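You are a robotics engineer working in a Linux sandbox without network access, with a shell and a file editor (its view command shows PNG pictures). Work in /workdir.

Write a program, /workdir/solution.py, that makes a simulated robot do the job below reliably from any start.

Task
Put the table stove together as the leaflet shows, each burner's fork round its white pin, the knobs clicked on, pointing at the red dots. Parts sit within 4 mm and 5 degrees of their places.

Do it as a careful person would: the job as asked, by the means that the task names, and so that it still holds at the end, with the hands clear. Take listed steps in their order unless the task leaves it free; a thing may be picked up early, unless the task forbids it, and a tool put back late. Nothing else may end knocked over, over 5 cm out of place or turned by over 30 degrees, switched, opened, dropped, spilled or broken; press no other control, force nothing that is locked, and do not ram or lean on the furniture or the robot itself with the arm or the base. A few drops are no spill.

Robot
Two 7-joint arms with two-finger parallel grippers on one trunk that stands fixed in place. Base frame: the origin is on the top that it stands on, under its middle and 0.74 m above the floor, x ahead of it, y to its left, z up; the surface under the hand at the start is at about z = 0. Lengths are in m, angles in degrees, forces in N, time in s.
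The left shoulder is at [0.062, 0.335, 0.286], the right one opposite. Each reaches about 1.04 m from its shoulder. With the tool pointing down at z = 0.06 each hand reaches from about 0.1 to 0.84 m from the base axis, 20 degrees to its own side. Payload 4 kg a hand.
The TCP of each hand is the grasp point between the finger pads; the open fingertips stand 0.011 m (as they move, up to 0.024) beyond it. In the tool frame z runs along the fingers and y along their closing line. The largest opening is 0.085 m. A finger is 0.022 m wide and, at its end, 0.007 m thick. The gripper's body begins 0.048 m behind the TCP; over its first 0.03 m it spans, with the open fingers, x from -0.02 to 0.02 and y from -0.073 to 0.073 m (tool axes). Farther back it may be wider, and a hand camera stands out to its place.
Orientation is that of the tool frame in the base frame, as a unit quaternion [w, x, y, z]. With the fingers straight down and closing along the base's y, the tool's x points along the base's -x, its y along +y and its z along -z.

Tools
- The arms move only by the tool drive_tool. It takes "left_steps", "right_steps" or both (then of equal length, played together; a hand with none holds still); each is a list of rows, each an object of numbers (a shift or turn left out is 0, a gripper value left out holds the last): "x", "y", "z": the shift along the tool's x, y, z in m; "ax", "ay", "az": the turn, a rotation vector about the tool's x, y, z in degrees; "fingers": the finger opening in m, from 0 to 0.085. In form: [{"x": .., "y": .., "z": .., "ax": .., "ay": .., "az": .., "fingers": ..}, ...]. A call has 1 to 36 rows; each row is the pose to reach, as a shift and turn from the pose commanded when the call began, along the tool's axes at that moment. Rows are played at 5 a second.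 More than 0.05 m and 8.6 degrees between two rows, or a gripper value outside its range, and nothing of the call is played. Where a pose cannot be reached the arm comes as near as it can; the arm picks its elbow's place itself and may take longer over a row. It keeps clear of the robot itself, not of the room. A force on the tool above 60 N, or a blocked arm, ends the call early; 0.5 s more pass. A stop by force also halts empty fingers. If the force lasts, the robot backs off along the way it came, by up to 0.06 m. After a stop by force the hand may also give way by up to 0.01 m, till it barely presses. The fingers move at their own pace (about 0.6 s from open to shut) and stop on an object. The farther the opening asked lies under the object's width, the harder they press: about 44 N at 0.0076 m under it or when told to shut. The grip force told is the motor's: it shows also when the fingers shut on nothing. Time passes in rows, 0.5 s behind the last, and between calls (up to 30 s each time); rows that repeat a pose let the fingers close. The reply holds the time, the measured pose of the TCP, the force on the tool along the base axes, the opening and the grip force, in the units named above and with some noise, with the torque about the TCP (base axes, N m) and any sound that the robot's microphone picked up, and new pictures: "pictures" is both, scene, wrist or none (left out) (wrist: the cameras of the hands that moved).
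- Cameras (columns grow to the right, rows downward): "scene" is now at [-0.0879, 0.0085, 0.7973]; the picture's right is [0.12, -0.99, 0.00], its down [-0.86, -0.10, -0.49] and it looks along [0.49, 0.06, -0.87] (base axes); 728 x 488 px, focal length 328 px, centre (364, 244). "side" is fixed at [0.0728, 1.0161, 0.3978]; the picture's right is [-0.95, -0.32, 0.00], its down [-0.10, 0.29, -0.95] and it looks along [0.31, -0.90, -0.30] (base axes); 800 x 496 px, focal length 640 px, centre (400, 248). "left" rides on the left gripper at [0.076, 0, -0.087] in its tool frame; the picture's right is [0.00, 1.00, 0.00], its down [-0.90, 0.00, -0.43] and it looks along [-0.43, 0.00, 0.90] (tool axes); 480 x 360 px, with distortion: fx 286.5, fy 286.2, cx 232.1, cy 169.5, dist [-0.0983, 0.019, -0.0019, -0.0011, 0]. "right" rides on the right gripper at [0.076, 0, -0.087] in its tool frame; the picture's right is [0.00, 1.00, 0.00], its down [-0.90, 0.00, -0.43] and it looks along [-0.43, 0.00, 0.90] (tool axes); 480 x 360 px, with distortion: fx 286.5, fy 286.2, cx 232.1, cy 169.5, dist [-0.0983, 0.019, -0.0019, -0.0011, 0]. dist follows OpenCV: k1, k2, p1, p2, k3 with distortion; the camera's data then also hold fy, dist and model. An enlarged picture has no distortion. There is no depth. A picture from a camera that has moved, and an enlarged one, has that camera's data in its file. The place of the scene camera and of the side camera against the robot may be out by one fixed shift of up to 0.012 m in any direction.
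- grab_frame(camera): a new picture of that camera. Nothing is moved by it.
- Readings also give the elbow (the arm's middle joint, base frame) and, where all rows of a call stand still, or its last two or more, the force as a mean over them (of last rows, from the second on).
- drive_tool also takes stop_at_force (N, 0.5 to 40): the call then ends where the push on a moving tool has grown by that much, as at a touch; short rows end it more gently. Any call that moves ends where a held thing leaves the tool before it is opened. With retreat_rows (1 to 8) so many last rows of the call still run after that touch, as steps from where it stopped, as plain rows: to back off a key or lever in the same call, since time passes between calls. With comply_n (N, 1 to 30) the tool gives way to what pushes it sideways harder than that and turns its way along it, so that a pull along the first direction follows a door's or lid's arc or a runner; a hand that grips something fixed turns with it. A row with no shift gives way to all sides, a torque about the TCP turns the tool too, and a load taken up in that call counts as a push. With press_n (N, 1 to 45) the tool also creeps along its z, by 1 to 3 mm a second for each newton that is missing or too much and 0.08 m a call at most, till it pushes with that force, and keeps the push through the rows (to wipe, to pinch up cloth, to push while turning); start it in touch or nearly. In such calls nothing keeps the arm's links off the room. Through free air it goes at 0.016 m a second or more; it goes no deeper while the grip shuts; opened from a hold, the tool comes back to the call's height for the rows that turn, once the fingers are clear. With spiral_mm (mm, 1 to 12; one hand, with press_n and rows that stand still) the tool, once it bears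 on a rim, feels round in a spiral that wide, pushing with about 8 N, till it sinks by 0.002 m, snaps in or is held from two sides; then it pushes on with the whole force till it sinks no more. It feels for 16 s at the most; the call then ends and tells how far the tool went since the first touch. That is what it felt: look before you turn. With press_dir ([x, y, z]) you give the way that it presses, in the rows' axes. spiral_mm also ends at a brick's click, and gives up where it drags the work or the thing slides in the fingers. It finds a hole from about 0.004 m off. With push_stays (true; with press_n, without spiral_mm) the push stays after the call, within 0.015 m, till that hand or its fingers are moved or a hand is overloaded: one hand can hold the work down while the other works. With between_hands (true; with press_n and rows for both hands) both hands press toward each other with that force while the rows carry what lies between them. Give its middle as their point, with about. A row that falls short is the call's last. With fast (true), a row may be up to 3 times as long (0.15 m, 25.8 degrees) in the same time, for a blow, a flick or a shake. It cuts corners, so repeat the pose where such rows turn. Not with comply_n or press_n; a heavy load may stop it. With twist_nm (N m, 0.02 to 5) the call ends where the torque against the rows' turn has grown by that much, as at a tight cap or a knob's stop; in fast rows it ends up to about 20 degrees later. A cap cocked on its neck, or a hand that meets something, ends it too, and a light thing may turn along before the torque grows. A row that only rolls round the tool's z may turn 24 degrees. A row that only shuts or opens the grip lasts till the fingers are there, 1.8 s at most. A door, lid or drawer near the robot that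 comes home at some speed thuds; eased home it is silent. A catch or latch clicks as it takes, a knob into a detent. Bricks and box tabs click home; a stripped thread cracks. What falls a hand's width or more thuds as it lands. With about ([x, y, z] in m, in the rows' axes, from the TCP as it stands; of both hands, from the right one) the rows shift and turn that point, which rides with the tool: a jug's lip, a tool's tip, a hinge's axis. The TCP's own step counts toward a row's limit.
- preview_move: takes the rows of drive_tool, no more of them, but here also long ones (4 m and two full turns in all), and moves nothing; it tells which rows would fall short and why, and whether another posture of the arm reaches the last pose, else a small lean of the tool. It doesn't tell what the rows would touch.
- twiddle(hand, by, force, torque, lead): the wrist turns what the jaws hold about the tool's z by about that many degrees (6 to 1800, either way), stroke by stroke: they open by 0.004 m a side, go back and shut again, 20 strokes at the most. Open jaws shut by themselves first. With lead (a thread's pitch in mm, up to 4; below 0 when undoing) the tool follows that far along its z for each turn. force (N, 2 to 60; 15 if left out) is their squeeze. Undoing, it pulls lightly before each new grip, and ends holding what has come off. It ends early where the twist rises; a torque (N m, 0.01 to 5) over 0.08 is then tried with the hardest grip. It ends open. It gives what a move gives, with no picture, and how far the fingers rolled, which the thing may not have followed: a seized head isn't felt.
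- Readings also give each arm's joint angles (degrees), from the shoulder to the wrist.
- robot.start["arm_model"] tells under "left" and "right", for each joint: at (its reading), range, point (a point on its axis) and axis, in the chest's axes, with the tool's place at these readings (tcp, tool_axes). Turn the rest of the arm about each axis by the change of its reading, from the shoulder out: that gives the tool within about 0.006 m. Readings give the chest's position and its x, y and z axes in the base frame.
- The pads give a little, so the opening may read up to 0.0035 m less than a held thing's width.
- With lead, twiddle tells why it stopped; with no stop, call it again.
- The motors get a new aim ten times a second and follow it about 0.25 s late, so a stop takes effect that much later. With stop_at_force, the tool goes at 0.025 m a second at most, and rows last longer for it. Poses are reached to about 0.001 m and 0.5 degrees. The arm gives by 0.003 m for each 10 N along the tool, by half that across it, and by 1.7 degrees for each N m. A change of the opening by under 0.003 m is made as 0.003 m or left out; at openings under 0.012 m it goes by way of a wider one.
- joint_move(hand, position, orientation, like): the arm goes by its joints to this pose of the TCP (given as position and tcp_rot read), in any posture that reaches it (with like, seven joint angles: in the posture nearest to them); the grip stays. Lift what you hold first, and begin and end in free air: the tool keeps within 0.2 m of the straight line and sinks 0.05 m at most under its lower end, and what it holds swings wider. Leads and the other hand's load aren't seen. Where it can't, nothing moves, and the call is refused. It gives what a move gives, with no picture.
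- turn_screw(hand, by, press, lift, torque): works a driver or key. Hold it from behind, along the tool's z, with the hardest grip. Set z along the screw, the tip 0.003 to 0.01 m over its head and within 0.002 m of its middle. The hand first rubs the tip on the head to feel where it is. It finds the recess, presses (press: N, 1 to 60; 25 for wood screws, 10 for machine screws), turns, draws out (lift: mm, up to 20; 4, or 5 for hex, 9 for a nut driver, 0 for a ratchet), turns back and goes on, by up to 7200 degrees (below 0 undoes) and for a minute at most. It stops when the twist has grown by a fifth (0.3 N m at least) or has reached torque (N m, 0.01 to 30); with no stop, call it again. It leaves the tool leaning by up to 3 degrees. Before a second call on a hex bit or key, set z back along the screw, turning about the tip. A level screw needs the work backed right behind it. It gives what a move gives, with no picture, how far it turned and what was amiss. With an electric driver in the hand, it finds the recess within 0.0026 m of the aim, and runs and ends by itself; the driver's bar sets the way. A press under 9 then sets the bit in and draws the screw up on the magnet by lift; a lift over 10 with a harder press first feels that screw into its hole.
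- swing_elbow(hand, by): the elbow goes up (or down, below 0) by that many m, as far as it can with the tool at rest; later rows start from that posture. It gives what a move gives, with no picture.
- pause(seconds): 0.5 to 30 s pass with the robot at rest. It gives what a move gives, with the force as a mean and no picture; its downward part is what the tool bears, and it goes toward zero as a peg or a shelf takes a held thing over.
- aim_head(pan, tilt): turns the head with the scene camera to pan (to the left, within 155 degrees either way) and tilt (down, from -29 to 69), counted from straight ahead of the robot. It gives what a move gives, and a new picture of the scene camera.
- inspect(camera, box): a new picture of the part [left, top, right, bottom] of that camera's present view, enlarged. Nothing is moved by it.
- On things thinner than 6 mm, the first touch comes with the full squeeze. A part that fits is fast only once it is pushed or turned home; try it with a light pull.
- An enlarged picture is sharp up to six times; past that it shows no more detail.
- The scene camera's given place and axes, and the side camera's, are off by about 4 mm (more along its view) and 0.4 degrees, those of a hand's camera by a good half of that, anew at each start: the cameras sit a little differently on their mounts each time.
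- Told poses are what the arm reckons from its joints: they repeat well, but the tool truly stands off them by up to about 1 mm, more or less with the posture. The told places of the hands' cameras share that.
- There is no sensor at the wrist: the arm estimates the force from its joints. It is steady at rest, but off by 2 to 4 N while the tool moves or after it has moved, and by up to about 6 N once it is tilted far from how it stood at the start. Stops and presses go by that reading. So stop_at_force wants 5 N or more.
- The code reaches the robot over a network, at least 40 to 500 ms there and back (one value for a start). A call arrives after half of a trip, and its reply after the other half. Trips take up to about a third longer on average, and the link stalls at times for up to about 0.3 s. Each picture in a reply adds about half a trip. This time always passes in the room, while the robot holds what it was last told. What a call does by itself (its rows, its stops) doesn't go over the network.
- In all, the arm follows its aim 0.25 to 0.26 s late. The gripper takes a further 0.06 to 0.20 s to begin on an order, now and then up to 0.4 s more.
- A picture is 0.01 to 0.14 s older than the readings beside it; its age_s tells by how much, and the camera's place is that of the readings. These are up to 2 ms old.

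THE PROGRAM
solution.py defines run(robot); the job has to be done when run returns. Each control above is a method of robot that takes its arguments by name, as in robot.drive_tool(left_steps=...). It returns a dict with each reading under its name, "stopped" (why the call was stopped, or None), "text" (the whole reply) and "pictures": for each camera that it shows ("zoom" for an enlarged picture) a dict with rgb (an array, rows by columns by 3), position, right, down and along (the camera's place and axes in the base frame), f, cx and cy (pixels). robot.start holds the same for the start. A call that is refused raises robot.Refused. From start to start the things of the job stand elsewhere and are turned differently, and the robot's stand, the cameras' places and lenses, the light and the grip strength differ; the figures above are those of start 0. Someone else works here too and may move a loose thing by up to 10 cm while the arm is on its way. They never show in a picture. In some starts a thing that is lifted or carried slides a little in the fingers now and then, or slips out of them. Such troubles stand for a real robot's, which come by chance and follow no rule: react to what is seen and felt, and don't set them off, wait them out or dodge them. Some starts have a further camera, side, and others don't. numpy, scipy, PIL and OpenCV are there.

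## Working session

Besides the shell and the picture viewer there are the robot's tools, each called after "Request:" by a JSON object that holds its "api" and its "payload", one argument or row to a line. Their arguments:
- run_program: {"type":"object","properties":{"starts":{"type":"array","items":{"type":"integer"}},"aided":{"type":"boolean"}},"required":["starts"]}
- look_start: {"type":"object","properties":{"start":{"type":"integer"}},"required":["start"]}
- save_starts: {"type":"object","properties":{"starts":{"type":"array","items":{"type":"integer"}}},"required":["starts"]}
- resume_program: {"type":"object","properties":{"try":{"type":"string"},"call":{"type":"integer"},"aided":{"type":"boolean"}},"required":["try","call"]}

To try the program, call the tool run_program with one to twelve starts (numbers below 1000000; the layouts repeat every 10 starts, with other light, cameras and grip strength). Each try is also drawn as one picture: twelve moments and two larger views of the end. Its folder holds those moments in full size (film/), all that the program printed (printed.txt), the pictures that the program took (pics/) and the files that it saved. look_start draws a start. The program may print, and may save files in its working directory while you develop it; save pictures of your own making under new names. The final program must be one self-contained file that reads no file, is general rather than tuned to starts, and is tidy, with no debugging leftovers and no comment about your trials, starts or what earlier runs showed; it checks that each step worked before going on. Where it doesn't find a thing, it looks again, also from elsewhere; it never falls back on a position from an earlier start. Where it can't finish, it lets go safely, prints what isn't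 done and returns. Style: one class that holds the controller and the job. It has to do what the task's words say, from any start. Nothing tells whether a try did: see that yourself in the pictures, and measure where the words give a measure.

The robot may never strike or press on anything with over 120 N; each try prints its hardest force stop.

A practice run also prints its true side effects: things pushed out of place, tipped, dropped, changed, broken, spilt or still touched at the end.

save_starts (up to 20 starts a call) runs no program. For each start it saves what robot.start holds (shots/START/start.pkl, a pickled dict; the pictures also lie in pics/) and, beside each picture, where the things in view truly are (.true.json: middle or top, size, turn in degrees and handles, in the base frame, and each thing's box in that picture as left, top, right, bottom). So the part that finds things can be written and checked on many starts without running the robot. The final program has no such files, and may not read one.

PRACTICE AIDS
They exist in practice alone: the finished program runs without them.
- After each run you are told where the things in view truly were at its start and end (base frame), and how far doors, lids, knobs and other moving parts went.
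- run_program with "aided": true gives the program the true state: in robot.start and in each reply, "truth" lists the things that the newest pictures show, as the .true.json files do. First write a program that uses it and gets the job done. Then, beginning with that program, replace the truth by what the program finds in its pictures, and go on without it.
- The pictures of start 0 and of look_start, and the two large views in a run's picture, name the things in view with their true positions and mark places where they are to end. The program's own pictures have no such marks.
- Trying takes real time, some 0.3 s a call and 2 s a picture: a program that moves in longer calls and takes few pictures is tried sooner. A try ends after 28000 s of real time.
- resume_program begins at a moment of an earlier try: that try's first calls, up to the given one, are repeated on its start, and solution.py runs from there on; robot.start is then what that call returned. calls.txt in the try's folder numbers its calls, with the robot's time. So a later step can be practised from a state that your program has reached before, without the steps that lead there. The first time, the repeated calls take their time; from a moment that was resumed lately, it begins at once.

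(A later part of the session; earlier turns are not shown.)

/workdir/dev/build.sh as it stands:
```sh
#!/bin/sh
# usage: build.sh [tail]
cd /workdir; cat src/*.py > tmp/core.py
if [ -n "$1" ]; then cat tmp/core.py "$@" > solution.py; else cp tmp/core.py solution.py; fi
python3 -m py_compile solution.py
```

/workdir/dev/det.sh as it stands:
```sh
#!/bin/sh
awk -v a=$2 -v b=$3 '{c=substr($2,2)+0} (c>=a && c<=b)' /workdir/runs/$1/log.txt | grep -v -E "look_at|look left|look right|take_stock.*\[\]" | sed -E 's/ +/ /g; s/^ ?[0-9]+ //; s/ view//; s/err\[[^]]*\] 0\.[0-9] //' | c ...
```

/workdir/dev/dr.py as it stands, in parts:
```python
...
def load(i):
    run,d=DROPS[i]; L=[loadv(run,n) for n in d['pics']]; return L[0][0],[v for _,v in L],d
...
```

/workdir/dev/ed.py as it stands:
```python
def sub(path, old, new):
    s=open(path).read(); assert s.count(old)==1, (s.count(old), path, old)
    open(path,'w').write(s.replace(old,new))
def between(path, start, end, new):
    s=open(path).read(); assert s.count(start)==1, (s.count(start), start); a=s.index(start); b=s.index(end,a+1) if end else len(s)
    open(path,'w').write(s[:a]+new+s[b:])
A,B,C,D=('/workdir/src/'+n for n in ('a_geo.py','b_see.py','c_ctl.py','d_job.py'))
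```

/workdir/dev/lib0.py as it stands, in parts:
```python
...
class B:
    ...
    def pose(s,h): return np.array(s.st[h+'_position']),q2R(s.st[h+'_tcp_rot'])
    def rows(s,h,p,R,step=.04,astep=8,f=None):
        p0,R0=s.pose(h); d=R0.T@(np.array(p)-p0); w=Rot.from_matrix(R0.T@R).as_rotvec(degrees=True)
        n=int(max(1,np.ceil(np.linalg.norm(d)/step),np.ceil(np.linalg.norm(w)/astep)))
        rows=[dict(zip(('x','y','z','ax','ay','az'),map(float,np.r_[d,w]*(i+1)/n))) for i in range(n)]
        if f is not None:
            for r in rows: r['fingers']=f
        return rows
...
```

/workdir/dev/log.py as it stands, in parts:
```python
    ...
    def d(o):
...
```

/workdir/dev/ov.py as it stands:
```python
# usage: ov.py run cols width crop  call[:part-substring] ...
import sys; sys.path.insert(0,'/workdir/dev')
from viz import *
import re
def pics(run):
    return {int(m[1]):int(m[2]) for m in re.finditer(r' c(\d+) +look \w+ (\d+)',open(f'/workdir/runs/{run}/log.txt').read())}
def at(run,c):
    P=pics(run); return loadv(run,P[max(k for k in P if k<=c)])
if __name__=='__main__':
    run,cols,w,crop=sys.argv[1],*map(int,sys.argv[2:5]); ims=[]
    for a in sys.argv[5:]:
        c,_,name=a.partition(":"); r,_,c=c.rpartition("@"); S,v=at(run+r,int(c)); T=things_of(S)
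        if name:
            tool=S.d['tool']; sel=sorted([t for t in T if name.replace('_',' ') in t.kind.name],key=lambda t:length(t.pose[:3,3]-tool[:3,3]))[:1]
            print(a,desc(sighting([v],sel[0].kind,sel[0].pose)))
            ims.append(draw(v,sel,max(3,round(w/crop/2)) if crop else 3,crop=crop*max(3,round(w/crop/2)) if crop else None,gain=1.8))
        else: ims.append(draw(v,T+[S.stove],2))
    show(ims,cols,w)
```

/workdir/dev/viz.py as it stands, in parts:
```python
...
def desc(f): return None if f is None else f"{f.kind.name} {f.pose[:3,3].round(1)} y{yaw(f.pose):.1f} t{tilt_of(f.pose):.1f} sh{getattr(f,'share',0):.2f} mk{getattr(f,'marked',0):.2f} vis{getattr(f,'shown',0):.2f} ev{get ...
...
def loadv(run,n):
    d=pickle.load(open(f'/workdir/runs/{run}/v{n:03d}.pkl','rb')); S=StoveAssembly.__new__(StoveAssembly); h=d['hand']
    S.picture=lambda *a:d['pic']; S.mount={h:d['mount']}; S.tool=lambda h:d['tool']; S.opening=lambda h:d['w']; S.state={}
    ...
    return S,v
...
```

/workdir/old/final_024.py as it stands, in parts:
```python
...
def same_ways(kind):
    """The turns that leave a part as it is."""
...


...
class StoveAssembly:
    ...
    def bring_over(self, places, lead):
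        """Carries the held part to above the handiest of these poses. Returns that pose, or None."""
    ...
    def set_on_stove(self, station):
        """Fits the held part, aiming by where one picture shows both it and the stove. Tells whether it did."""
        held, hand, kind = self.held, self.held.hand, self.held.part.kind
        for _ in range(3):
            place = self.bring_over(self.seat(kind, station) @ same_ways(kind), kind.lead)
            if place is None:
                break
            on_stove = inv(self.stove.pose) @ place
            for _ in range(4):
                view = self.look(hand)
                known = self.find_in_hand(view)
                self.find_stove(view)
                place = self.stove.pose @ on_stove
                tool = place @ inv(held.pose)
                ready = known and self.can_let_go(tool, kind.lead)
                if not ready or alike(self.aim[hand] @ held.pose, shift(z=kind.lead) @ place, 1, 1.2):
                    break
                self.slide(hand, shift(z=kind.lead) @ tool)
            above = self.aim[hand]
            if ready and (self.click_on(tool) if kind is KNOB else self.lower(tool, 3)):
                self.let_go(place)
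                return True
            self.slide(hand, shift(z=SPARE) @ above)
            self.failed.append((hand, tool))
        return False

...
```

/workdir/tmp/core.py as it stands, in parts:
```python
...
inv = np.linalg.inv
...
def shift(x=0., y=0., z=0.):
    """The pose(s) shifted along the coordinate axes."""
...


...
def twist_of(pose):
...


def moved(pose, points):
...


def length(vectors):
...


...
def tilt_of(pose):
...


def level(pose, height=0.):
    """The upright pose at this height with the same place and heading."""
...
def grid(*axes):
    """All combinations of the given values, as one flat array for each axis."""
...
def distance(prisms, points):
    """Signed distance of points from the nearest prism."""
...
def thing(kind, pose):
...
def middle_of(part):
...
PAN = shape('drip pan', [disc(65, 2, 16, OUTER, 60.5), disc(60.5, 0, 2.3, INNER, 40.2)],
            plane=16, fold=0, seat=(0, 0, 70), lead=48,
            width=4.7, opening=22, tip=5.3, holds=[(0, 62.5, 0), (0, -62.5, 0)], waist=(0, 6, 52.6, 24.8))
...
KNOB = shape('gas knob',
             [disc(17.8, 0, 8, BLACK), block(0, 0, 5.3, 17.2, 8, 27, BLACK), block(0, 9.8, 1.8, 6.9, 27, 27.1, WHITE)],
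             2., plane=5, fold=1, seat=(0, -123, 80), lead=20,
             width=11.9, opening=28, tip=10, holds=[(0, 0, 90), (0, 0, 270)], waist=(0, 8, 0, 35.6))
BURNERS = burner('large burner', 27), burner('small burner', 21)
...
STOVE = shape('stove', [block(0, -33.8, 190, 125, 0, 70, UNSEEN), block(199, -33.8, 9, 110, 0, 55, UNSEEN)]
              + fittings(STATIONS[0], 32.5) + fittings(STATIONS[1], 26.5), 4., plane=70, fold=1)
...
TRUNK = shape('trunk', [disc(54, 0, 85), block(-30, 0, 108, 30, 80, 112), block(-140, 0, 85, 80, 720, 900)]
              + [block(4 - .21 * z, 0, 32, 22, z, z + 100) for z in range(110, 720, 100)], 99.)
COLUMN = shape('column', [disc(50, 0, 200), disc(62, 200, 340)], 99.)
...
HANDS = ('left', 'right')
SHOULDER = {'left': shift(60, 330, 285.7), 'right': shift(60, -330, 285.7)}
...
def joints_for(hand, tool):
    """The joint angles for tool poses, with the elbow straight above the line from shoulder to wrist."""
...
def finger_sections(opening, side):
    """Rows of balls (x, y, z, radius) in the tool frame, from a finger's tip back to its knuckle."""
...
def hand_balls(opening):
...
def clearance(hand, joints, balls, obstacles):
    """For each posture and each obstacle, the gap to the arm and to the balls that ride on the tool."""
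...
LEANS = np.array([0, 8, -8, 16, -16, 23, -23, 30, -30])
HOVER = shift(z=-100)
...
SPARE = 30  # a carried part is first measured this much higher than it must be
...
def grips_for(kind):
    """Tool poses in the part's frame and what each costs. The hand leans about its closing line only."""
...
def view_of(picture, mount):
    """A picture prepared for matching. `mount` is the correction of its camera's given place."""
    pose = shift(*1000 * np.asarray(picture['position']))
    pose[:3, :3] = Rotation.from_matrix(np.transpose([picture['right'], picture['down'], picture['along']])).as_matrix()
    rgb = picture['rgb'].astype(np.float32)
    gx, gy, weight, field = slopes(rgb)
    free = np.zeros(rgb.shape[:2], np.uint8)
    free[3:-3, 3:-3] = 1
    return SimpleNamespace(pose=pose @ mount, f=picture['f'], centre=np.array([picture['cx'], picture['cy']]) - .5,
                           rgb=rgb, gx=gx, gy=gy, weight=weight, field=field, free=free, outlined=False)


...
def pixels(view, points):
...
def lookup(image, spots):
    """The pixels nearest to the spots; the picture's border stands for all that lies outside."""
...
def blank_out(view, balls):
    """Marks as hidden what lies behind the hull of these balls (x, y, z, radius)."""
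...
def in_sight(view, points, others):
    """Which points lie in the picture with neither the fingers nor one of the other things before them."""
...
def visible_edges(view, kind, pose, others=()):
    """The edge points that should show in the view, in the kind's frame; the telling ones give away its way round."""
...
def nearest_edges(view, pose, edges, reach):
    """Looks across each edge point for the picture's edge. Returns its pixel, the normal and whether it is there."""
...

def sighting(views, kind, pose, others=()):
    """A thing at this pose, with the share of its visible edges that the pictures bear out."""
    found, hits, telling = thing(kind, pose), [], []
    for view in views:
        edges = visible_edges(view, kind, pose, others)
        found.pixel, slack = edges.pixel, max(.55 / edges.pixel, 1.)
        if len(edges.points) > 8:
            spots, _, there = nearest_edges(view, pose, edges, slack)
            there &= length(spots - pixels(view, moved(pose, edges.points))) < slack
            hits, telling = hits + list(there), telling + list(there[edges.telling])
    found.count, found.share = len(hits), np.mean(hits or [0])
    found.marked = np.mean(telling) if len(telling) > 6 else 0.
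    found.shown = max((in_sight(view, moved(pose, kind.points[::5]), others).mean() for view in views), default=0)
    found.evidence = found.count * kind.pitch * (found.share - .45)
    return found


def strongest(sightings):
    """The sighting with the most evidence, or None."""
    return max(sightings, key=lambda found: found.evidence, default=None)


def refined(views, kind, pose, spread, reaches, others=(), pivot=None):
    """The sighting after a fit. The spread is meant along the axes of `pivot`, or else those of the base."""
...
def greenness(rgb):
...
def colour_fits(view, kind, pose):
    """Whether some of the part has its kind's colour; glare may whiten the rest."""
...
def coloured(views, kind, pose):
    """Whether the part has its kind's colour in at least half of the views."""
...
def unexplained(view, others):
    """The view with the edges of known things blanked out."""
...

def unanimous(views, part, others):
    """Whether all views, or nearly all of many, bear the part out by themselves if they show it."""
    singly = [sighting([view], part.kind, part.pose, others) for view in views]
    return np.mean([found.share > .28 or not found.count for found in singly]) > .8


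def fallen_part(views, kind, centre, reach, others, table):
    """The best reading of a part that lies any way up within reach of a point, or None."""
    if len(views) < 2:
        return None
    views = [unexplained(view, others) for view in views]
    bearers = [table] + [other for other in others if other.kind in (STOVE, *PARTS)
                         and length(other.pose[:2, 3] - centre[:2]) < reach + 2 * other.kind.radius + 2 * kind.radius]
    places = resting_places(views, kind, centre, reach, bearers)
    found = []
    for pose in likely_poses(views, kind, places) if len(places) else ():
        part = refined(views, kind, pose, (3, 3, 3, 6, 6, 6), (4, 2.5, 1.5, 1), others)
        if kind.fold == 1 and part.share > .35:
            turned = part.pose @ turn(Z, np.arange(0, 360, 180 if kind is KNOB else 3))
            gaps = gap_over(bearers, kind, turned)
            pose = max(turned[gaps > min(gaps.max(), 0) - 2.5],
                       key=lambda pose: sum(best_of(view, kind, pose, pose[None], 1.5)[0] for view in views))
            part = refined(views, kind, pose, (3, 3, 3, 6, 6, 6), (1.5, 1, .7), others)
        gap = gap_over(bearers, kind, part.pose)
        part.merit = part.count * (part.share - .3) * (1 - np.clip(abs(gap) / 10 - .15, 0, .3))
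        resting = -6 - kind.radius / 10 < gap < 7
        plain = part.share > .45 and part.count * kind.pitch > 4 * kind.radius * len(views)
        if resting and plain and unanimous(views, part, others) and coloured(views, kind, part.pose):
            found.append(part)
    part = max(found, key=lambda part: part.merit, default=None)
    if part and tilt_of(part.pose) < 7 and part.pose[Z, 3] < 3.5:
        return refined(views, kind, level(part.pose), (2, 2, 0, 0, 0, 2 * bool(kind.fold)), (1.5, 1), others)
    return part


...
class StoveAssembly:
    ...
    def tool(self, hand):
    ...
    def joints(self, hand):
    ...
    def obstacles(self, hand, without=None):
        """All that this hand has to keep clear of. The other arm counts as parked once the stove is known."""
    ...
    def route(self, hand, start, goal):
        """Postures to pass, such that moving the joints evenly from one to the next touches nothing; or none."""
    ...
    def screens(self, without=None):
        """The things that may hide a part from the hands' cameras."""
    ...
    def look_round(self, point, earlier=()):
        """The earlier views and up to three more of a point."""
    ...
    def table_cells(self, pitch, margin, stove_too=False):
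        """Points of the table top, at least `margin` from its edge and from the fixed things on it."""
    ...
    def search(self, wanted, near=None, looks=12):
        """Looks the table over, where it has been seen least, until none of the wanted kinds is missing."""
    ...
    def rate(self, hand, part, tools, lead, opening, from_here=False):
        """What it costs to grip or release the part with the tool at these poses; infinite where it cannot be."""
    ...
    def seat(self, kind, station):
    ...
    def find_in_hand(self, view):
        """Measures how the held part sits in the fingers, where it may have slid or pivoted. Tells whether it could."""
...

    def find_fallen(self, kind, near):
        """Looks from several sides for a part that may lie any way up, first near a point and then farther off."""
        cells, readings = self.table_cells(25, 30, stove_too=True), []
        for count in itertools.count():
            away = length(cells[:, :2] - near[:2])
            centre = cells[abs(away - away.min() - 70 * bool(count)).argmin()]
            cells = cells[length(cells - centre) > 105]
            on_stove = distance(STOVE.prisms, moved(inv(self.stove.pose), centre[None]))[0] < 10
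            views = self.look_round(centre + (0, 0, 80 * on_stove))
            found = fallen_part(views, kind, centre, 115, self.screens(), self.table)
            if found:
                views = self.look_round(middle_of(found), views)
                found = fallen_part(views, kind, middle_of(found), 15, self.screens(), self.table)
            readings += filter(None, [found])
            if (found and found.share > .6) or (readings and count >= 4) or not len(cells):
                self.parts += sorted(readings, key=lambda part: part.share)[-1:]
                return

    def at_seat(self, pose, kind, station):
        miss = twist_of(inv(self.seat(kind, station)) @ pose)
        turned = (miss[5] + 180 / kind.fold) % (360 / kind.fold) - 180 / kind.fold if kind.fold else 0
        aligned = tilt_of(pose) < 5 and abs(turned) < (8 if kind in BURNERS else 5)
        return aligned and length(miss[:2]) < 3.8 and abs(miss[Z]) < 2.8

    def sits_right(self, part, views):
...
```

```bash
cd /workdir; dev/det.sh 027_start66554 362 383 170; grep -n -E " c3(7[0-9]|8[0-2]) +look (left|right)" runs/027_start66554/log.txt; grep -E "fallen_part" runs/027_start66554/log.txt | grep -v "None None" | tail -5 | cut -c1-200
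```

```text
c362 !! drive_tool ['stopped in row 4 (left hand): the held thing left the tool; the commanded pose is now the measured one']
c363 slide left <202.2 -312.7 161.9 y40.8 t0.3> -> True q[ -78 56 0 44 0 80 -118] F[-2.7, 1.6, -0.3] w0.0
c363 > lose small burner<202.0 -313.2 91.5 y-49.5 t1.0>s0.91n161 True
c364 travel left <268.6 -274.9 198.7 y30.0 t10.0> -> True q[-66 50 0 50 -10 79 -94] F[-1.0, 0.6, 1.1] w0.0
c365 fingers left 85.0 -> None w84.7
c371 travel left <189.8 574.1 368.0 y62.0 t0.0> -> True q[ 60 -5 2 100 0 85 0] F[-0.9, 1.6, 0.4] w84.7
c372 travel right <212.4 -371.5 199.1 y-90.0 t10.0> -> True q[-34 -9 1 138 10 57 51] F[1.2, -1.0, -0.8] w59.9
c373 fingers right 85.0 -> None w84.7
c378 travel right <212.6 -243.5 174.1 y90.0 t10.0> -> True q[ 28 -1 14 137 -9 51 -41] F[1.7, -2.2, -0.7] w84.7
c382 fallen_part 3 small burner [ 212. -308. 0.] 115 -> None None
c383 travel right <369.6 -352.2 174.1 y60.0 t10.0> -> True q[ 4 15 0 118 -10 53 -50] F[1.1, 0.9, -2.8] w84.7
526: 838 c377      look right 94
529: 843 c382      look right 95
 252 c83     fallen_part 6 drip pan [275. 326.   8.] 15 -> drip pan<275.0 325.9 0.0 y48.9 t0.0>s0.78n1346 T0 E[-1.  -0.1  0. ] tt0/0
 359 c130     fallen_part 3 drip pan [ 212. -258.    0.] 115 -> drip pan<233.4 -240.0 0.0 y-150.2 t0.0>s0.78n667 T0 E[-0.6  1.   0. ] tt0/0
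 435 c146     fallen_part 6 drip pan [ 233. -240.    8.] 15 -> drip pan<233.3 -240.0 0.0 y14.0 t0.0>s0.78n1358 T0 E[-0.7  1.   0. ] tt0/0
 522 c185      fallen_part 3 drip pan [287. 317.   0.] 115 -> drip pan<282.5 321.6 0.0 y-127.4 t0.0>s0.81n685 T0 E[-0.5 -0.4  0. ] tt0/0
 593 c200      fallen_part 6 drip pan [283. 322.   8.] 15 -> drip pan<282.4 321.5 0.0 y-3.8 t0.0>s0.80n1350 T0 E[-0.6 -0.5  0. ] tt0/0
```

```bash
cd /workdir; dev/build.sh dev/log.py; python3 tmp/fp.py "(('027_start66554',(369,377,382),BURNERS[1]),)"; python3 - <<'E'
import sys; sys.path.insert(0,'/workdir/dev')
from ov import *
ims=[]
for c in (369,377,382):
    S,v=at('027_start66554',c); p=pixels(v,np.array([[227,-316,15.]]))[0].round().astype(int); r=90
    im=v.rgb[max(p[1]-r,0):p[1]+r,max(p[0]-r,0):p[0]+r]; ims.append(cv2.resize(np.clip(im*1.5,0,255).astype(np.uint8),(450,450),interpolation=cv2.INTER_CUBIC))
    print([t for t in S.d['truth'] if t['name']=='small burner'])
cv2.imwrite('tmp/a.png',np.hstack(ims)[...,::-1])
E
```

```text
[ 227. -316.   15.] -117.0 60 [ 212. -308.    0.]
4567 2.357022603955146
 stage 274020 top 13.1 [ 234. -321.   -9.] 23.0 true rank 1 13.0 174
 stage 90000 top 15.8 [ 210. -313.    9.] 62.0 true rank 2 13.0 472
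 stage 49000 top 15.1 [ 212. -313.    8.] 58.0 true rank 0 15.1 998
 stage 22500 top 14.0 [ 212. -314.   11.] 60.0 true rank 1 13.8 1731
 stage 12000 top 13.5 [ 212. -314.   10.] 59.0 true rank 1 13.3 1938
   small burner [ 211.6 -315.2   10. ] y20.9 t60.0 sh0.42 mk0.00 vis1.00 ev-39 661 -0.1 6.2
   small burner [ 211.3 -314.6   10.8] y3.9 t60.2 sh0.41 mk0.00 vis1.00 ev-49 623 0.7 7.0
   small burner [ 211.5 -315.1    9.9] y-109.3 t60.0 sh0.54 mk0.40 vis1.00 ev105 585 -1.9 6.1
   small burner [ 211.6 -315.3    9.8] y-115.2 t60.0 sh0.61 mk0.65 vis1.00 ev183 590 -0.3 6.0
   small burner [ 211.6 -315.3   10. ] y107.8 t59.9 sh0.41 mk0.00 vis1.00 ev-56 671 -0.2 6.1
   small burner [ 211.6 -315.3   10. ] y104.5 t59.9 sh0.40 mk0.00 vis1.00 ev-69 663 -0.1 6.1
   small burner [ 210.9 -314.1    9.2] y94.8 t60.3 sh0.32 mk0.00 vis1.00 ev-172 664 -0.9 7.0
   small burner [ 211.1 -315.     8.7] y-57.8 t60.0 sh0.41 mk0.07 vis1.00 ev-46 575 -10.2 6.2
   small burner [ 251.3 -302.6   33.5] y-158.6 t119.2 sh0.29 mk0.05 vis1.00 ev-195 597 0.0 18.3
   small burner [ 251.3 -302.6   33.4] y-158.3 t119.1 sh0.28 mk0.04 vis1.00 ev-198 598 0.0 18.3
   small burner [ 251.4 -302.8   33.8] y70.3 t120.0 sh0.38 mk0.28 vis1.00 ev-68 520 0.1 18.5
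   small burner [ 251.3 -302.8   33.8] y70.9 t119.9 sh0.38 mk0.26 vis1.00 ev-70 518 0.2 18.5
   small burner [ 251.3 -302.7   34.1] y-75.3 t119.6 sh0.29 mk0.08 vis1.00 ev-184 567 0.5 18.7
   small burner [ 251.3 -302.7   34. ] y-78.9 t119.6 sh0.29 mk0.07 vis1.00 ev-185 586 0.5 18.6
   small burner [ 251.8 -301.3   30. ] y-85.8 t117.9 sh0.24 mk0.06 vis1.00 ev-237 568 -3.1 17.6
   small burner [ 251.7 -301.2   29.9] y121.9 t117.9 sh0.23 mk0.01 vis1.00 ev-230 513 -9.2 17.6
[{'name': 'small burner', 'centre': [0.227, -0.316, 0.015], 'size': [0.042, 0.053, 0.031], 'yaw': -117.0, 'tilt': 60, 'foot_top_z': [-0.02, 0.049]}]
[{'name': 'small burner', 'centre': [0.227, -0.316, 0.015], 'size': [0.042, 0.053, 0.031], 'yaw': -117.0, 'tilt': 60, 'foot_top_z': [-0.02, 0.049]}]
[{'name': 'small burner', 'centre': [0.227, -0.316, 0.015], 'size': [0.042, 0.053, 0.031], 'yaw': -117.0, 'tilt': 60, 'foot_top_z': [-0.02, 0.049]}]
```

View /workdir/tmp/a.png

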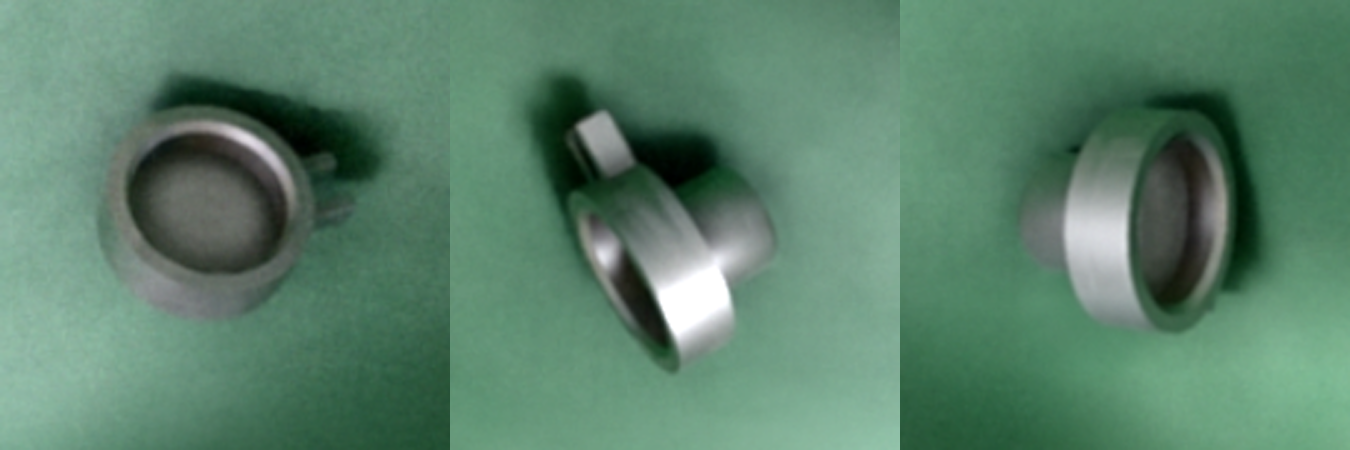

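```bash
cd /workdir; cat > tmp/why.py <<'E'
import sys; sys.path.insert(0,'/workdir/dev')
from ov import *
import core
run,cs,k,c='027_start66554',(369,377,382),BURNERS[1],np.array([212.,-308,0])
L=[at(run,x) for x in cs]; S=L[-1][0]; V=[v for _,v in L]
others=[S.stove]+S.room+S.parts
un=core.unanimous
def spy(views,part,others):
    def cf(view,kind,pose):
        points = np.transpose(grid(*np.linspace(kind.low, kind.high, 17).T))
        spots = pixels(view, moved(pose, points[distance(kind.prisms, points) < -1]))
        colours = lookup(view.rgb, spots)[lookup(view.free, spots) > 0]
        return len(colours), np.percentile(greenness(colours), 25).round(2), np.percentile((colours[:, 0] - colours[:, 2]) / (colours[:, 0] + colours[:, 2] + 20), 85).round(2)
    print(desc(part),[round(sighting([v],k,part.pose,others).share,2) for v in views],[colour_fits(v,k,part.pose) for v in views],[cf(v,k,part.pose) for v in views])
    return un(views,part,others)
core.unanimous=spy
print(fallen_part(V,k,c,115,others,S.table) is not None)
E
python3 tmp/why.py | sed 's/np.float[0-9]*//g; s/np\.//g'
```

```text
small burner [ 211.6 -315.3    9.9] y-115.5 t59.9 sh0.61 mk0.67 vis1.00 ev190 [(0.23), (0.57), (0.47)] [True_, True, True_] [(695, (0.05), (0.02)), (695, (0.0), (-0.01)), (695, (0.01), (-0.01))]
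small burner [ 211.6 -315.2    9.9] y-115.6 t60.0 sh0.61 mk0.67 vis1.00 ev186 [(0.23), (0.55), (0.48)] [True_, True, True_] [(695, (0.05), (0.02)), (695, (0.0), (-0.01)), (695, (0.01), (-0.01))]
small burner [ 211.6 -315.3    9.8] y-115.4 t59.9 sh0.60 mk0.66 vis1.00 ev179 [(0.23), (0.57), (0.47)] [True_, True, True_] [(695, (0.05), (0.02)), (695, (0.0), (-0.01)), (695, (0.01), (-0.01))]
small burner [ 211.6 -315.2   10. ] y-111.1 t60.0 sh0.53 mk0.39 vis1.00 ev96 [(0.2), (0.47), (0.46)] [True_, True, True_] [(695, (0.05), (0.02)), (695, (0.0), (-0.01)), (695, (0.01), (-0.01))]
small burner [ 211.6 -315.3    9.8] y-115.4 t59.9 sh0.60 mk0.66 vis1.00 ev179 [(0.23), (0.57), (0.47)] [True_, True, True_] [(695, (0.05), (0.02)), (695, (0.0), (-0.01)), (695, (0.01), (-0.01))]
small burner [ 211.6 -315.3    9.8] y-115.5 t59.9 sh0.61 mk0.67 vis1.00 ev186 [(0.23), (0.58), (0.47)] [True_, True, True_] [(695, (0.05), (0.02)), (695, (0.0), (-0.01)), (695, (0.01), (-0.01))]
small burner [ 211.  -315.1    8.7] y-115.6 t60.0 sh0.53 mk0.65 vis1.00 ev88 [(0.42), (0.38), (0.26)] [True_, True, True_] [(695, (0.05), (0.02)), (695, (0.0), (-0.01)), (695, (0.01), (-0.01))]
False
```

```bash
cd /workdir; python3 - <<'E'
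import sys; sys.path.insert(0,'dev')
from ed import *
between(B,"def sighting(","def strongest(",'''def sighting(views, kind, pose, others=()):
    """A thing at this pose, with the share of its visible edges that the pictures bear out, together and singly."""
    found, hits, telling, shares = thing(kind, pose), [], [], []
    for view in views:
        edges = visible_edges(view, kind, pose, others)
        found.pixel, slack = edges.pixel, max(.55 / edges.pixel, 1.)
        if len(edges.points) > 8:
            spots, _, there = nearest_edges(view, pose, edges, slack)
            there &= length(spots - pixels(view, moved(pose, edges.points))) < slack
            hits, telling, shares = hits + list(there), telling + list(there[edges.telling]), shares + [there.mean()]
    found.count, found.share, found.shares = len(hits), np.mean(hits or [0]), np.array(shares or [0])
    found.marked = np.mean(telling) if len(telling) > 6 else 0.
    found.shown = max((in_sight(view, moved(pose, kind.points[::5]), others).mean() for view in views), default=0)
    found.evidence = found.count * kind.pitch * (found.share - .45)
    return found


''')
between(B,"def unanimous(","def fallen_part(","")
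sub(B,"""        if resting and plain and unanimous(views, part, others) and coloured(views, kind, part.pose):
""","""        agreed = part.share > .57 or (part.shares > .28).mean() > .8
        if resting and plain and agreed and coloured(views, kind, part.pose):
""")
E
dev/build.sh dev/log.py; cat > tmp/fb.py <<'E'
import sys; sys.path.insert(0,'/workdir/tmp')
from fa import *
def redo(r,x):
    looks=[]
    for l in open(f"/workdir/runs/{r['run']}/log.txt"):
        m=re.search(r' look \w+ (\d+)',l)
        if m: looks.append(int(m[1]))
        if re.search(rf"c{r['call']} +fallen_part",l): break
    L=[loadv(r['run'],n) for n in looks[-r['n']:]]; S=L[-1][0]
    others=[S.stove]+S.room+S.parts+[thing(TRUNK,np.eye(4))]+[thing(COLUMN,shift(*SHOULDER[h][:2,3])) for h in HANDS]
    f=refined([unexplained(v,others) for _,v in L],KIND[r['name']],x['pose'],(3,3,3,6,6,6),(1.5,1,.7),others)
    return f"{r['run'][-3:]} {r['name'][:9]:9} s{f.share:.2f} min{f.shares.min():.2f} was{x['min']:.2f} ext{x['ext']:.0f}"
T=sorted((redo(r,x) for r,x in tr),key=lambda s:s.split('min')[1]); print(len(T),'true; lowest:'); print('\n'.join(T[:8]))
print('phantoms'); print('\n'.join(redo(r,x) for r,x in ph))
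E
python3 tmp/fb.py
```

```text
missed 020_start64 829 knob ring [0.43, 0.137, 0.005] 180
missed 020_start60 783 gas knob [0.429, 0.004, 0.088] 120
missed 023_start121 505 knob ring [0.437, -0.356, 0.093] 131
61 true; lowest:
125 small bur s0.58 min0.38 was0.35 ext19
t53 large bur s0.49 min0.43 was0.41 ext10
120 small bur s0.53 min0.44 was0.42 ext16
121 knob ring s0.67 min0.44 was0.42 ext18
t60 large bur s0.65 min0.49 was0.35 ext13
t52 large bur s0.60 min0.49 was0.50 ext17
123 drip pan  s0.63 min0.49 was0.52 ext10
t61 pan suppo s0.61 min0.52 was0.49 ext13
phantoms
t54 gas knob  s0.46 min0.29 was0.11 ext4
t63 small fla s0.60 min0.16 was0.10 ext12
t64 knob ring s0.46 min0.19 was0.20 ext6
121 knob ring s0.41 min0.25 was0.11 ext6
121 knob ring s0.51 min0.20 was0.20 ext7
t63 small fla s0.60 min0.57 was0.17 ext10
t64 knob ring s0.43 min0.17 was0.18 ext10
121 knob ring s0.58 min0.20 was0.22 ext7
122 gas knob  s0.61 min0.26 was0.00 ext5
122 gas knob  s0.70 min0.41 was0.00 ext10
```

```bash
cd /workdir; python3 - <<'E'
import sys; sys.path.insert(0,'dev')
from ed import *
sub(B,"agreed = part.share > .57 or (part.shares > .28).mean() > .8","agreed = (part.shares > .3).mean() > .8")
between(D,"    def find_fallen(","    def at_seat(",'''    def find_fallen(self, kind, near):
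        """Looks from several sides for a part that may lie any way up, first near a point and then farther off.

        The surroundings of the point are gone over again, from other places, before the rest of the table.
        """
        readings = []
        for count in itertools.count():
            if count in (0, 5, 11):
                cells = self.table_cells(25, 30, stove_too=True)
            away = length(cells[:, :2] - near[:2])
            centre = cells[abs(away - away.min() - {0: 0, 5: 30}.get(count, 70)).argmin()]
            cells = cells[length(cells - centre) > 105]
            on_stove = distance(STOVE.prisms, moved(inv(self.stove.pose), centre[None]))[0] < 10
            views = self.look_round(centre + (0, 0, 80 * on_stove))
            found = fallen_part(views, kind, centre, 115, self.screens(), self.table)
            if found:
                views = self.look_round(middle_of(found), views)
                found = fallen_part(views, kind, middle_of(found), 15, self.screens(), self.table)
            readings += filter(None, [found])
            if (found and found.share > .6) or (readings and count >= 4) or not len(cells):
                self.parts += sorted(readings, key=lambda part: part.share)[-1:]
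                return

''')
E
dev/build.sh dev/log.py; sed -i 's/^un=core.unanimous/un=None/; s/^core.unanimous=spy//; s/^print(fallen_part.*/f=fallen_part(V,k,c,115,others,S.table); print(f and (desc(f), f.shares))/' tmp/why.py; python3 tmp/why.py; grep -h -E "fallen_part [36]|> lose" runs/0{18,21,22}_*/log.txt | awk '/> lose/{if(n)printf "%d ",n; n=0} /fallen_part 3/{n++} END{print n}'
```

```text
('small burner [ 211.6 -315.3    9.9] y-115.5 t59.9 sh0.61 mk0.67 vis1.00 ev190', array([0.6, 0.6, 0.7]))
1 1 1 1 1 1 1 1 1 1 1 1 1 1 1 1 1 5 1
```

```bash
cd /workdir; cat > tmp/w2.py <<'E'
import sys; sys.path.insert(0,'/workdir/dev')
from ov import *
S,v=at('027_start66554',160)
print([k for k in vars(S)][:30])
print(S.held and {k:(type(x).__name__) for k,x in vars(S.held).items()})
held=S.held; tool=S.d['tool']; kind=PAN
place=level(tool@held.pose,70); seat=S.seat(PAN,1); place[:2,3]=seat[:2,3]
t=place@inv(held.pose)
flat=t[None]; joints=joints_for('left', np.stack([flat, flat @ shift(z=-20), shift(z=kind.lead + SPARE) @ flat, flat @ HOVER], 1))
print(joints.round(0)); 
ob=[o for o in S.obstacles('left',held.part) if o.kind.name!='headroom']
g=clearance('left',joints,hand_balls(22),ob).min(1)[0]; print({o.kind.name:round(x,1) for o,x in zip(ob,g) if x<15})
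print(twist_of(inv(grips_for(PAN)[0][0])@inv(held.pose)).round(1), inv(held.pose)[:3,3])
E
python3 tmp/w2.py; dev/det.sh 027_start66554 247 275 170 | grep -v -E "slide|fingers"
```

```text
['picture', 'mount', 'tool', 'opening', 'state', 'stove', 'parts', 'held', 'room', 'table', 'd', 'hand']
{'hand': 'str', 'part': 'SimpleNamespace', 'pose': 'ndarray'}
[[[-44.  30.  -0. 111.   2.  37.  54.]
  [-44.  28.  -0. 110.   2.  41.  54.]
  [-44.  22.  -0. 105.   2.  51.  55.]
  [-45.  20.  -0. 104.   1.  55.  54.]]]
{'stove': np.float64(0.9)}
[  43.6 -107.4    4.2    0.7   -2.3 -135. ] [-43.6 -44.9  25.7]
c247 find_in_hand -> True s0.84 change[ 0.4 -1.4 0.5][2.5 0.5 1.1] E[-0.2 -1.7 -0.6]dy-2 tt0/2
c248 pick large burner<150.2 472.0 0.0 y36.0 t0.0>s0.78n186 0 -> True 
c249 travel left <258.8 113.0 190.0 y51.3 t23.6> -> True q[-20 10 -3 126 -29 52 -55] F[-2.6, 2.5, -0.3] w53.3
c250 find_in_hand -> True s0.68 change[ 1.4 -0. -0.5][-0.6 1.1 0.1] E[-1.8 0.8 -0.6]dy-2 tt3/1
c250 find_stove -> None stove<341.0 70.6 -0.0 y-25.1 t0.0>s0.73n146
c252 find_in_hand -> True s0.68 change[ 0.1 1.9 -0.1][-2.7 0.6 -1.2] E[-0.5 0.3 -1.2]dy1 tt2/2
c252 find_stove -> None stove<341.1 70.1 -0.0 y-25.2 t0.0>s0.66n126
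c254 find_in_hand -> True s0.67 change[ 0.1 -0.6 -0.1][1.2 0. 0.5] E[-0.7 0.8 0.1]dy-0 tt2/1
c254 find_stove -> None stove<341.0 70.3 -0.0 y-25.2 t0.0>s0.58n105
c256 find_in_hand -> True s0.75 change[-4.4 0.6 5.9][-1.5 -2. -0.9] E[-4.5 -4.3 -4.1]dy1 tt3/2 OFF
c256 find_stove -> None stove<341.3 70.2 -0.0 y-25.2 t0.0>s0.64n122
c258 feel left <263.0 114.6 117.6 y49.2 t23.3> 7 -> False 
c260 travel left <263.0 114.6 193.6 y49.2 t23.3> -> True q[-23 12 0 122 -27 57 -56] F[-1.5, 1.0, -0.3] w53.3
c261 find_in_hand -> True s0.67 change[ 0.6 0.2 -0.6][0.1 3. 0.5] E[-4.6 -4.1 -4.2]dy0 tt2/3 OFF
c261 find_stove -> None stove<341.1 70.1 -0.0 y-25.2 t0.0>s0.72n142
c263 find_in_hand -> True s0.72 change[ 0.3 -0.5 -0. ][-0.2 -0. -0.5] E[-4.6 -4.4 -3.8]dy1 tt0/0 OFF
c263 find_stove -> None stove<341.0 70.5 -0.0 y-25.2 t0.0>s0.68n116
c264 feel left <263.7 115.5 117.1 y49.3 t26.3> 7 -> False 
c266 travel left <263.7 115.5 193.1 y49.3 t26.3> -> True q[-21 14 0 122 -29 59 -52] F[-1.8, 0.9, 0.3] w53.3
c267 find_in_hand -> True s0.59 change[1. 0.4 0.3][-0.1 0.6 -0.2] E[-4.8 -4.3 -4.5]dy2 tt3/1 OFF
c267 find_stove -> None stove<341.0 70.6 -0.0 y-25.2 t0.0>s0.73n150
c269 find_in_hand -> True s0.58 change[-0.4 0.3 -0.2][-0.3 0.3 -1.6] E[-5.4 -4. -5.1]dy4 tt3/1 OFF
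c269 find_stove -> None stove<341.0 70.4 -0.0 y-25.2 t0.0>s0.68n117
c271 find_in_hand -> True s0.73 change[-0.3 -0.3 0.3][0.1 2.4 1.4] E[-6. -5. -4.6]dy1 tt2/3 OFF
c271 find_stove -> None stove<340.7 70.5 -0.0 y-25.2 t0.0>s0.62n103
c273 find_in_hand -> True s0.68 change[ 0.2 0.2 -0.2][0.1 0.4 0.4] E[-5.7 -5.3 -3.5]dy1 tt0/0 OFF
c273 find_stove -> None stove<340.6 70.4 -0.0 y-25.2 t0.0>s0.60n109
c274 feel left <264.8 117.6 116.9 y49.4 t30.1> 7 -> False 
c275 set_on_stove 0 -> False 
```

```bash
cd /workdir; dev/det.sh 027_start58243 318 345 150 | grep -E "plan|find_in_hand|travel|click" | tail -9; cat > tmp/w3.py <<'E'
import sys,json; sys.path.insert(0,'/workdir/dev')
from ov import *
run='027_start58243'
c=[int(m[1]) for m in re.finditer(r' c(\d+) +pick gas knob',open(f'/workdir/runs/{run}/log.txt').read())][-1]
S,v=at(run,c); S.failed=[]; held=S.held; hand=held.hand; seat=S.seat(KNOB,1); G,aw=grips_for(KNOB)
for h in HANDS:
    print(h,S.rate(h,held.part,seat@G,KNOB.lead,KNOB.opening).round(1), aw.round(1)[:9])
i=length((G-inv(held.pose)).reshape(-1,16)*np.tile((60,60,60,1),4)).argmin(); print('grip',i,twist_of(inv(G[i])@inv(held.pose)).round(1))
t=seat@G[i]; J=joints_for(hand,np.stack([t,t@shift(z=-20),shift(z=50)@t,t@HOVER])); print(J.round(1))
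ob=[o for o in S.obstacles(hand,held.part) if o.kind.name!='headroom']
g=clearance(hand,J,hand_balls(28),ob).min(0); print({o.kind.name:round(float(x),1) for o,x in zip(ob,g) if x<15})
# in-hand readings of the run that needed four attempts
d='/workdir/runs/026_start58243'; L=[l.split() for l in open(d+'/calls.txt')]; P=sorted(glob.glob(d+'/pics/*zoom*.json')); ins=[int(l[0]) for l in L if l[3]=='inspect']
for c in (352,534): j=json.load(open(P[ins.index(c)])); print(c,np.round(j['along'],2),np.round(j['position'],3))
E
python3 tmp/w3.py
```

```text
c323 plan gas knob<270.0 32.5 0.0 y-30.0 t0.0>s0.85n94 1 -> plan right c0.6 lean-8 w12 st1 spotNone 
c323 plan gas knob<270.0 32.5 0.0 y-30.0 t0.0>s0.85n94 1 -> plan right c0.6 lean-8 w12 st1 spotNone 
c324 travel right <277.1 44.8 134.9 y60.0 t8.0> -> True q[58 33 2 95 -1 60 1] F[-0.5, -0.8, -1.6] w28.4
c325 plan gas knob<270.3 33.6 0.0 y-31.3 t0.0>s0.94n108 1 -> plan right c0.5 lean-8 w12 st1 spotNone 
c331 find_in_hand -> True s0.95 change[ 0.6 -0.3 -0.2][0.7 1.4 0.1] E[-1.9 -2. -0.4]dy0 tt0/2 OFF
c335 travel right <267.9 -343.4 165.7 y0.1 t9.5> -> True q[ -2 6 0 131 -1 52 -2] F[-1.7, 0.4, 1.2] w12.0
c336 find_in_hand -> True s0.87 change[-0.6 0.4 -0.2][-0.6 -0.6 -0.1] E[-2.4 0.4 -0.2]dy0 tt2/1 OFF
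c338 find_in_hand -> True s0.74 change[ 0.2 -0.2 0.3][ 0.2 0.4 -0. ] E[-1.9 -0. 0.6]dy0 tt1/0
c341 click_on <267.0 -342.1 115.8 y0.1 t9.2> -> True 
left [inf inf 1.5 inf inf inf inf inf inf inf 1.4 inf inf inf inf inf inf inf] [0.  0.3 0.5 0.9 1.3 1.6 2.2 2.5 3.2]
right [inf inf inf inf inf inf inf inf inf inf inf  0. inf  0. inf  0. inf inf] [0.  0.3 0.5 0.9 1.3 1.6 2.2 2.5 3.2]
grip 11 [ 0. -0. -0. -0. -0.  0.]
[[ -3.1  13.1  -0.  137.2  -0.7  37.6  -2.6]
 [ -3.   10.1  -0.  135.   -0.6  42.9  -2.6]
 [ -3.1   5.4  -0.  132.3  -0.6  50.3  -2.8]
 [ -2.9   1.5  -0.  124.6  -0.5  61.9  -2.7]]
{'stove': 11.2, 'knob ring': 12.2}
352 [-0.3  0.  -0.9] [ 0.6 -0.   0.1]
534 [-0.3  0.  -1. ] [ 0.3 -0.3  0.3]
```

```bash
cd /workdir; cat > tmp/w4.py <<'E'
import sys,json; sys.path.insert(0,'/workdir/dev')
from ov import *
run='027_start58243'
c=[int(m[1]) for m in re.finditer(r' c(\d+) +pick gas knob',open(f'/workdir/runs/{run}/log.txt').read())][-1]
S,v=at(run,c); S.failed=[]; held=S.held; hand='right'; seat=S.seat(KNOB,1); G,aw=grips_for(KNOB)
lens=inv(S.d['tool'])@v.pose@inv(S.d['mount'])
d='/workdir/runs/026_start58243'; L=[l.split() for l in open(d+'/calls.txt')]; P=sorted(glob.glob(d+'/pics/*zoom*.json')); ins=[int(l[0]) for l in L if l[3]=='inspect']
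np.set_printoptions(precision=1,suppress=True)
cand=[c for c,l in zip(range(1,999),L) if c in ins and 345<c<535 and ''.join(x[3][0] for x in L[c-4:c+1])=='dddid']
for c in cand:
    j=json.load(open(P[ins.index(c)])); j['rgb']=cv2.imread(P[ins.index(c)].replace('.json','.png'))[...,::-1]
    view=view_of(j,S.d['mount']); tool=view.pose@inv(S.d['mount'])@inv(lens)
    lean=np.degrees(np.arcsin(tool[2,0])); i=9+abs(LEANS+lean).argmin() if 0 else min(range(9,18),key=lambda i:tilt_of(tool@inv(G[i])))
    S.d['tool']=tool; S.tool=lambda h: tool; held.pose=held.settled=inv(G[i]); held.width=11.9
    for side in (1,-1):
        *rows,kn=finger_sections(11.9,side); rows.append(np.vstack([kn+(3,0,3,2),(0,0,-72,27)]))
        for pair in zip(rows,rows[1:]):
            b=np.vstack(pair); blank_out(view,np.c_[moved(tool,b[:,:3]),b[:,3]])
    ok=S.find_in_hand(view); t=seat@inv(held.pose)
    up=joints_for(hand,shift(z=90)@tool); goal=joints_for(hand,shift(z=50)@t)
    print(c,tool[:3,3],'lean',LEANS[i-9],'inhand',ok,twist_of(inv(G[i])@inv(held.pose)),'rate',S.rate(hand,held.part,t[None],20,28),'route',len(S.route(hand,up,goal)),up.round(),goal.round())
E
python3 tmp/w4.py
```

```text
352 [516.7  -2.4  35.7] lean 8 inhand True [-1.8 -2.3 -0.2 -0.5 -0.6 -0.1] rate [inf] route 3 [39. 40.  0. 85. -7. 50. 45.] [ -3.  -6.  -0. 144.  -0.  35.  -3.]
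410 [ 549.9 -178.5   36.1] lean 8 inhand True [-1.1 -2.3 -0.2 -0.3 -1.6  0.2] rate [inf] route 3 [ 22.  36.   0.  91. -10.  51.  79.] [ -3.  -6.  -0. 143.   0.  36.  -3.]
467 [ 550.6 -179.2   35.4] lean 8 inhand True [-0.  -2.5 -0.1 -0.8 -2.   0.7] rate [inf] route 3 [ 22.  37.   0.  91. -10.  51.  79.] [ -2.  -5.  -0. 143.  -1.  37.  -1.]
524 [ 550.7 -178.2   36.9] lean 8 inhand True [-1.1 -2.3 -0.2 -0.4 -1.2  0.1] rate [inf] route 3 [ 22.  36.   0.  91. -10.  51.  80.] [ -3.  -6.  -0. 143.  -0.  36.  -3.]
```

```bash
cd /workdir; python3 - <<'E'
s=open('tmp/w4.py').read()
s=s.replace("hand='right';","hand='left'; held.hand='left'; print(S.d['hand']); S0=at(run,c-22)[0]; print(S0.d['hand']); v=at(run,c-22)[1]; S.d['tool']=S0.d['tool']; S.d['mount']=S0.d['mount'];")
s=s.replace("up.round(),goal.round())","up.round(),goal.round(),joints_for(hand,np.stack([t,t@shift(z=-20),shift(z=50)@t,t@HOVER]))[:,3])")
exec(s)
E
dev/det.sh 027_start58243 295 322 150 | grep -E "plan|pick|travel|click" | tail -9
```

```text
right
right
352 [517.1  -2.5  35.6] lean 8 inhand True [-1.3 -2.2 -0.1 -0.5 -0.6  0. ] rate [0.6] route 3 [-39.  40.  -0.  84.   6.  50. -40.] [-76.  63.  -0.  28.   7.  87. -76.] [34.6 32.8 27.9 19.4]
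410 [ 550.1 -178.9   36. ] lean 8 inhand True [-0.6 -2.2 -0.2 -0.3 -1.7  0.3] rate [1.1] route 2 [-46.  58.  -0.  45.  -1.  69.   6.] [-76.  64.  -0.  26.   6.  89. -75.] [33.1 31.  25.9 15.7]
467 [ 550.8 -179.6   35.3] lean 8 inhand True [ 0.4 -2.4 -0.  -0.7 -2.   0.8] rate [0.7] route 2 [-46.  59.  -0.  45.  -1.  69.   6.] [-75.  63.  -0.  27.   6.  88. -75.] [33.9 31.9 26.9 17.7]
524 [ 550.9 -178.5   36.8] lean 8 inhand True [-0.6 -2.2 -0.2 -0.3 -1.3  0.1] rate [0.9] route 2 [-46.  58.  -0.  45.  -1.  68.   6.] [-76.  64.  -0.  26.   6.  88. -76.] [33.5 31.5 26.4 16.8]
c295 travel right <265.3 -159.0 164.6 y-179.9 t1.3> -> True q[ 41 7 0 130 -2 43 -138] F[0.3, 0.0, 0.8] w12.0
c303 click_on <267.2 -159.5 114.7 y-179.7 t0.9> -> True 
c307 plan gas knob<302.6 334.5 0.0 y-93.4 t0.0>s0.94n111 1 -> plan right c3.6 lean8 w12 stNone spot<270.0 32.5 0.0 y-30.0 t0.0> 
c307 plan gas knob<302.6 334.5 0.0 y-93.4 t0.0>s0.94n111 1 -> plan right c3.6 lean8 w12 stNone spot<270.0 32.5 0.0 y-30.0 t0.0> 
c307 plan gas knob<302.6 334.5 0.0 y-93.4 t0.0>s0.94n111 1 -> plan right c3.6 lean8 w12 stNone spot<270.0 32.5 0.0 y-30.0 t0.0> 
c308 travel right <288.4 335.3 134.9 y-3.4 t8.0> -> True q[75 64 -2 30 -6 84 78] F[0.6, 0.4, -1.0] w28.4
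c309 plan gas knob<303.5 333.9 0.0 y-92.3 t0.0>s0.93n94 1 -> plan right c3.1 lean8 w12 stNone spot<270.0 32.5 0.0 y-30.0 t0.0> 
c316 pick gas knob<302.9 333.5 0.0 y-92.0 t0.0>s0.85n94 1 -> True 
c317 travel right <270.2 32.6 145.8 y60.3 t6.7> -> True q[ 58 22 2 112 -1 39 0] F[-0.5, 2.3, 0.1] w12.0
```

```bash
cd /workdir; python3 - <<'E'
import sys; sys.path.insert(0,'dev')
from ed import *
sub(D,"""            place = self.bring_over(self.seat(kind, station) @ same_ways(kind), kind.lead)
            if place is None:
                break
""","""            place = self.bring_over(self.seat(kind, station) @ same_ways(kind), kind.lead)
            if place is None:
                self.failed.append((hand, self.seat(kind, station) @ held.grip))
                break
""")
E
dev/build.sh dev/log.py; cp src/*.py old/src_ctx9/; diff <(cat src/*.py) old/final_024.py
```

```text
603,604c603,604
<     """A thing at this pose, with the share of its visible edges that the pictures bear out, together and singly."""
<     found, hits, telling, shares = thing(kind, pose), [], [], []
---
>     """A thing at this pose, with the share of its visible edges that the pictures bear out."""
>     found, hits, telling = thing(kind, pose), [], []
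611,612c611,612
<             hits, telling, shares = hits + list(there), telling + list(there[edges.telling]), shares + [there.mean()]
<     found.count, found.share, found.shares = len(hits), np.mean(hits or [0]), np.array(shares or [0])
---
>             hits, telling = hits + list(there), telling + list(there[edges.telling])
>     found.count, found.share = len(hits), np.mean(hits or [0])
835a836,841
> def unanimous(views, part, others):
>     """Whether all views, or nearly all of many, bear the part out by themselves if they show it."""
>     singly = [sighting([view], part.kind, part.pose, others) for view in views]
>     return np.mean([found.share > .28 or not found.count for found in singly]) > .8
> 
> 
857,858c863
<         agreed = (part.shares > .3).mean() > .8
<         if resting and plain and agreed and coloured(views, kind, part.pose):
---
>         if resting and plain and unanimous(views, part, others) and coloured(views, kind, part.pose):
1479d1483
<                 self.failed.append((hand, self.seat(kind, station) @ held.grip))
1556,1560c1560,1561
<         """Looks from several sides for a part that may lie any way up, first near a point and then farther off.
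< 
<         The surroundings of the point are gone over again, from other places, before the rest of the table.
<         """
<         readings = []
---
>         """Looks from several sides for a part that may lie any way up, first near a point and then farther off."""
>         cells, readings = self.table_cells(25, 30, stove_too=True), []
1562,1563d1562
<             if count in (0, 5, 11):
<                 cells = self.table_cells(25, 30, stove_too=True)
1565c1564
<             centre = cells[abs(away - away.min() - {0: 0, 5: 30}.get(count, 70)).argmin()]
---
>             centre = cells[abs(away - away.min() - 70 * bool(count)).argmin()]
```

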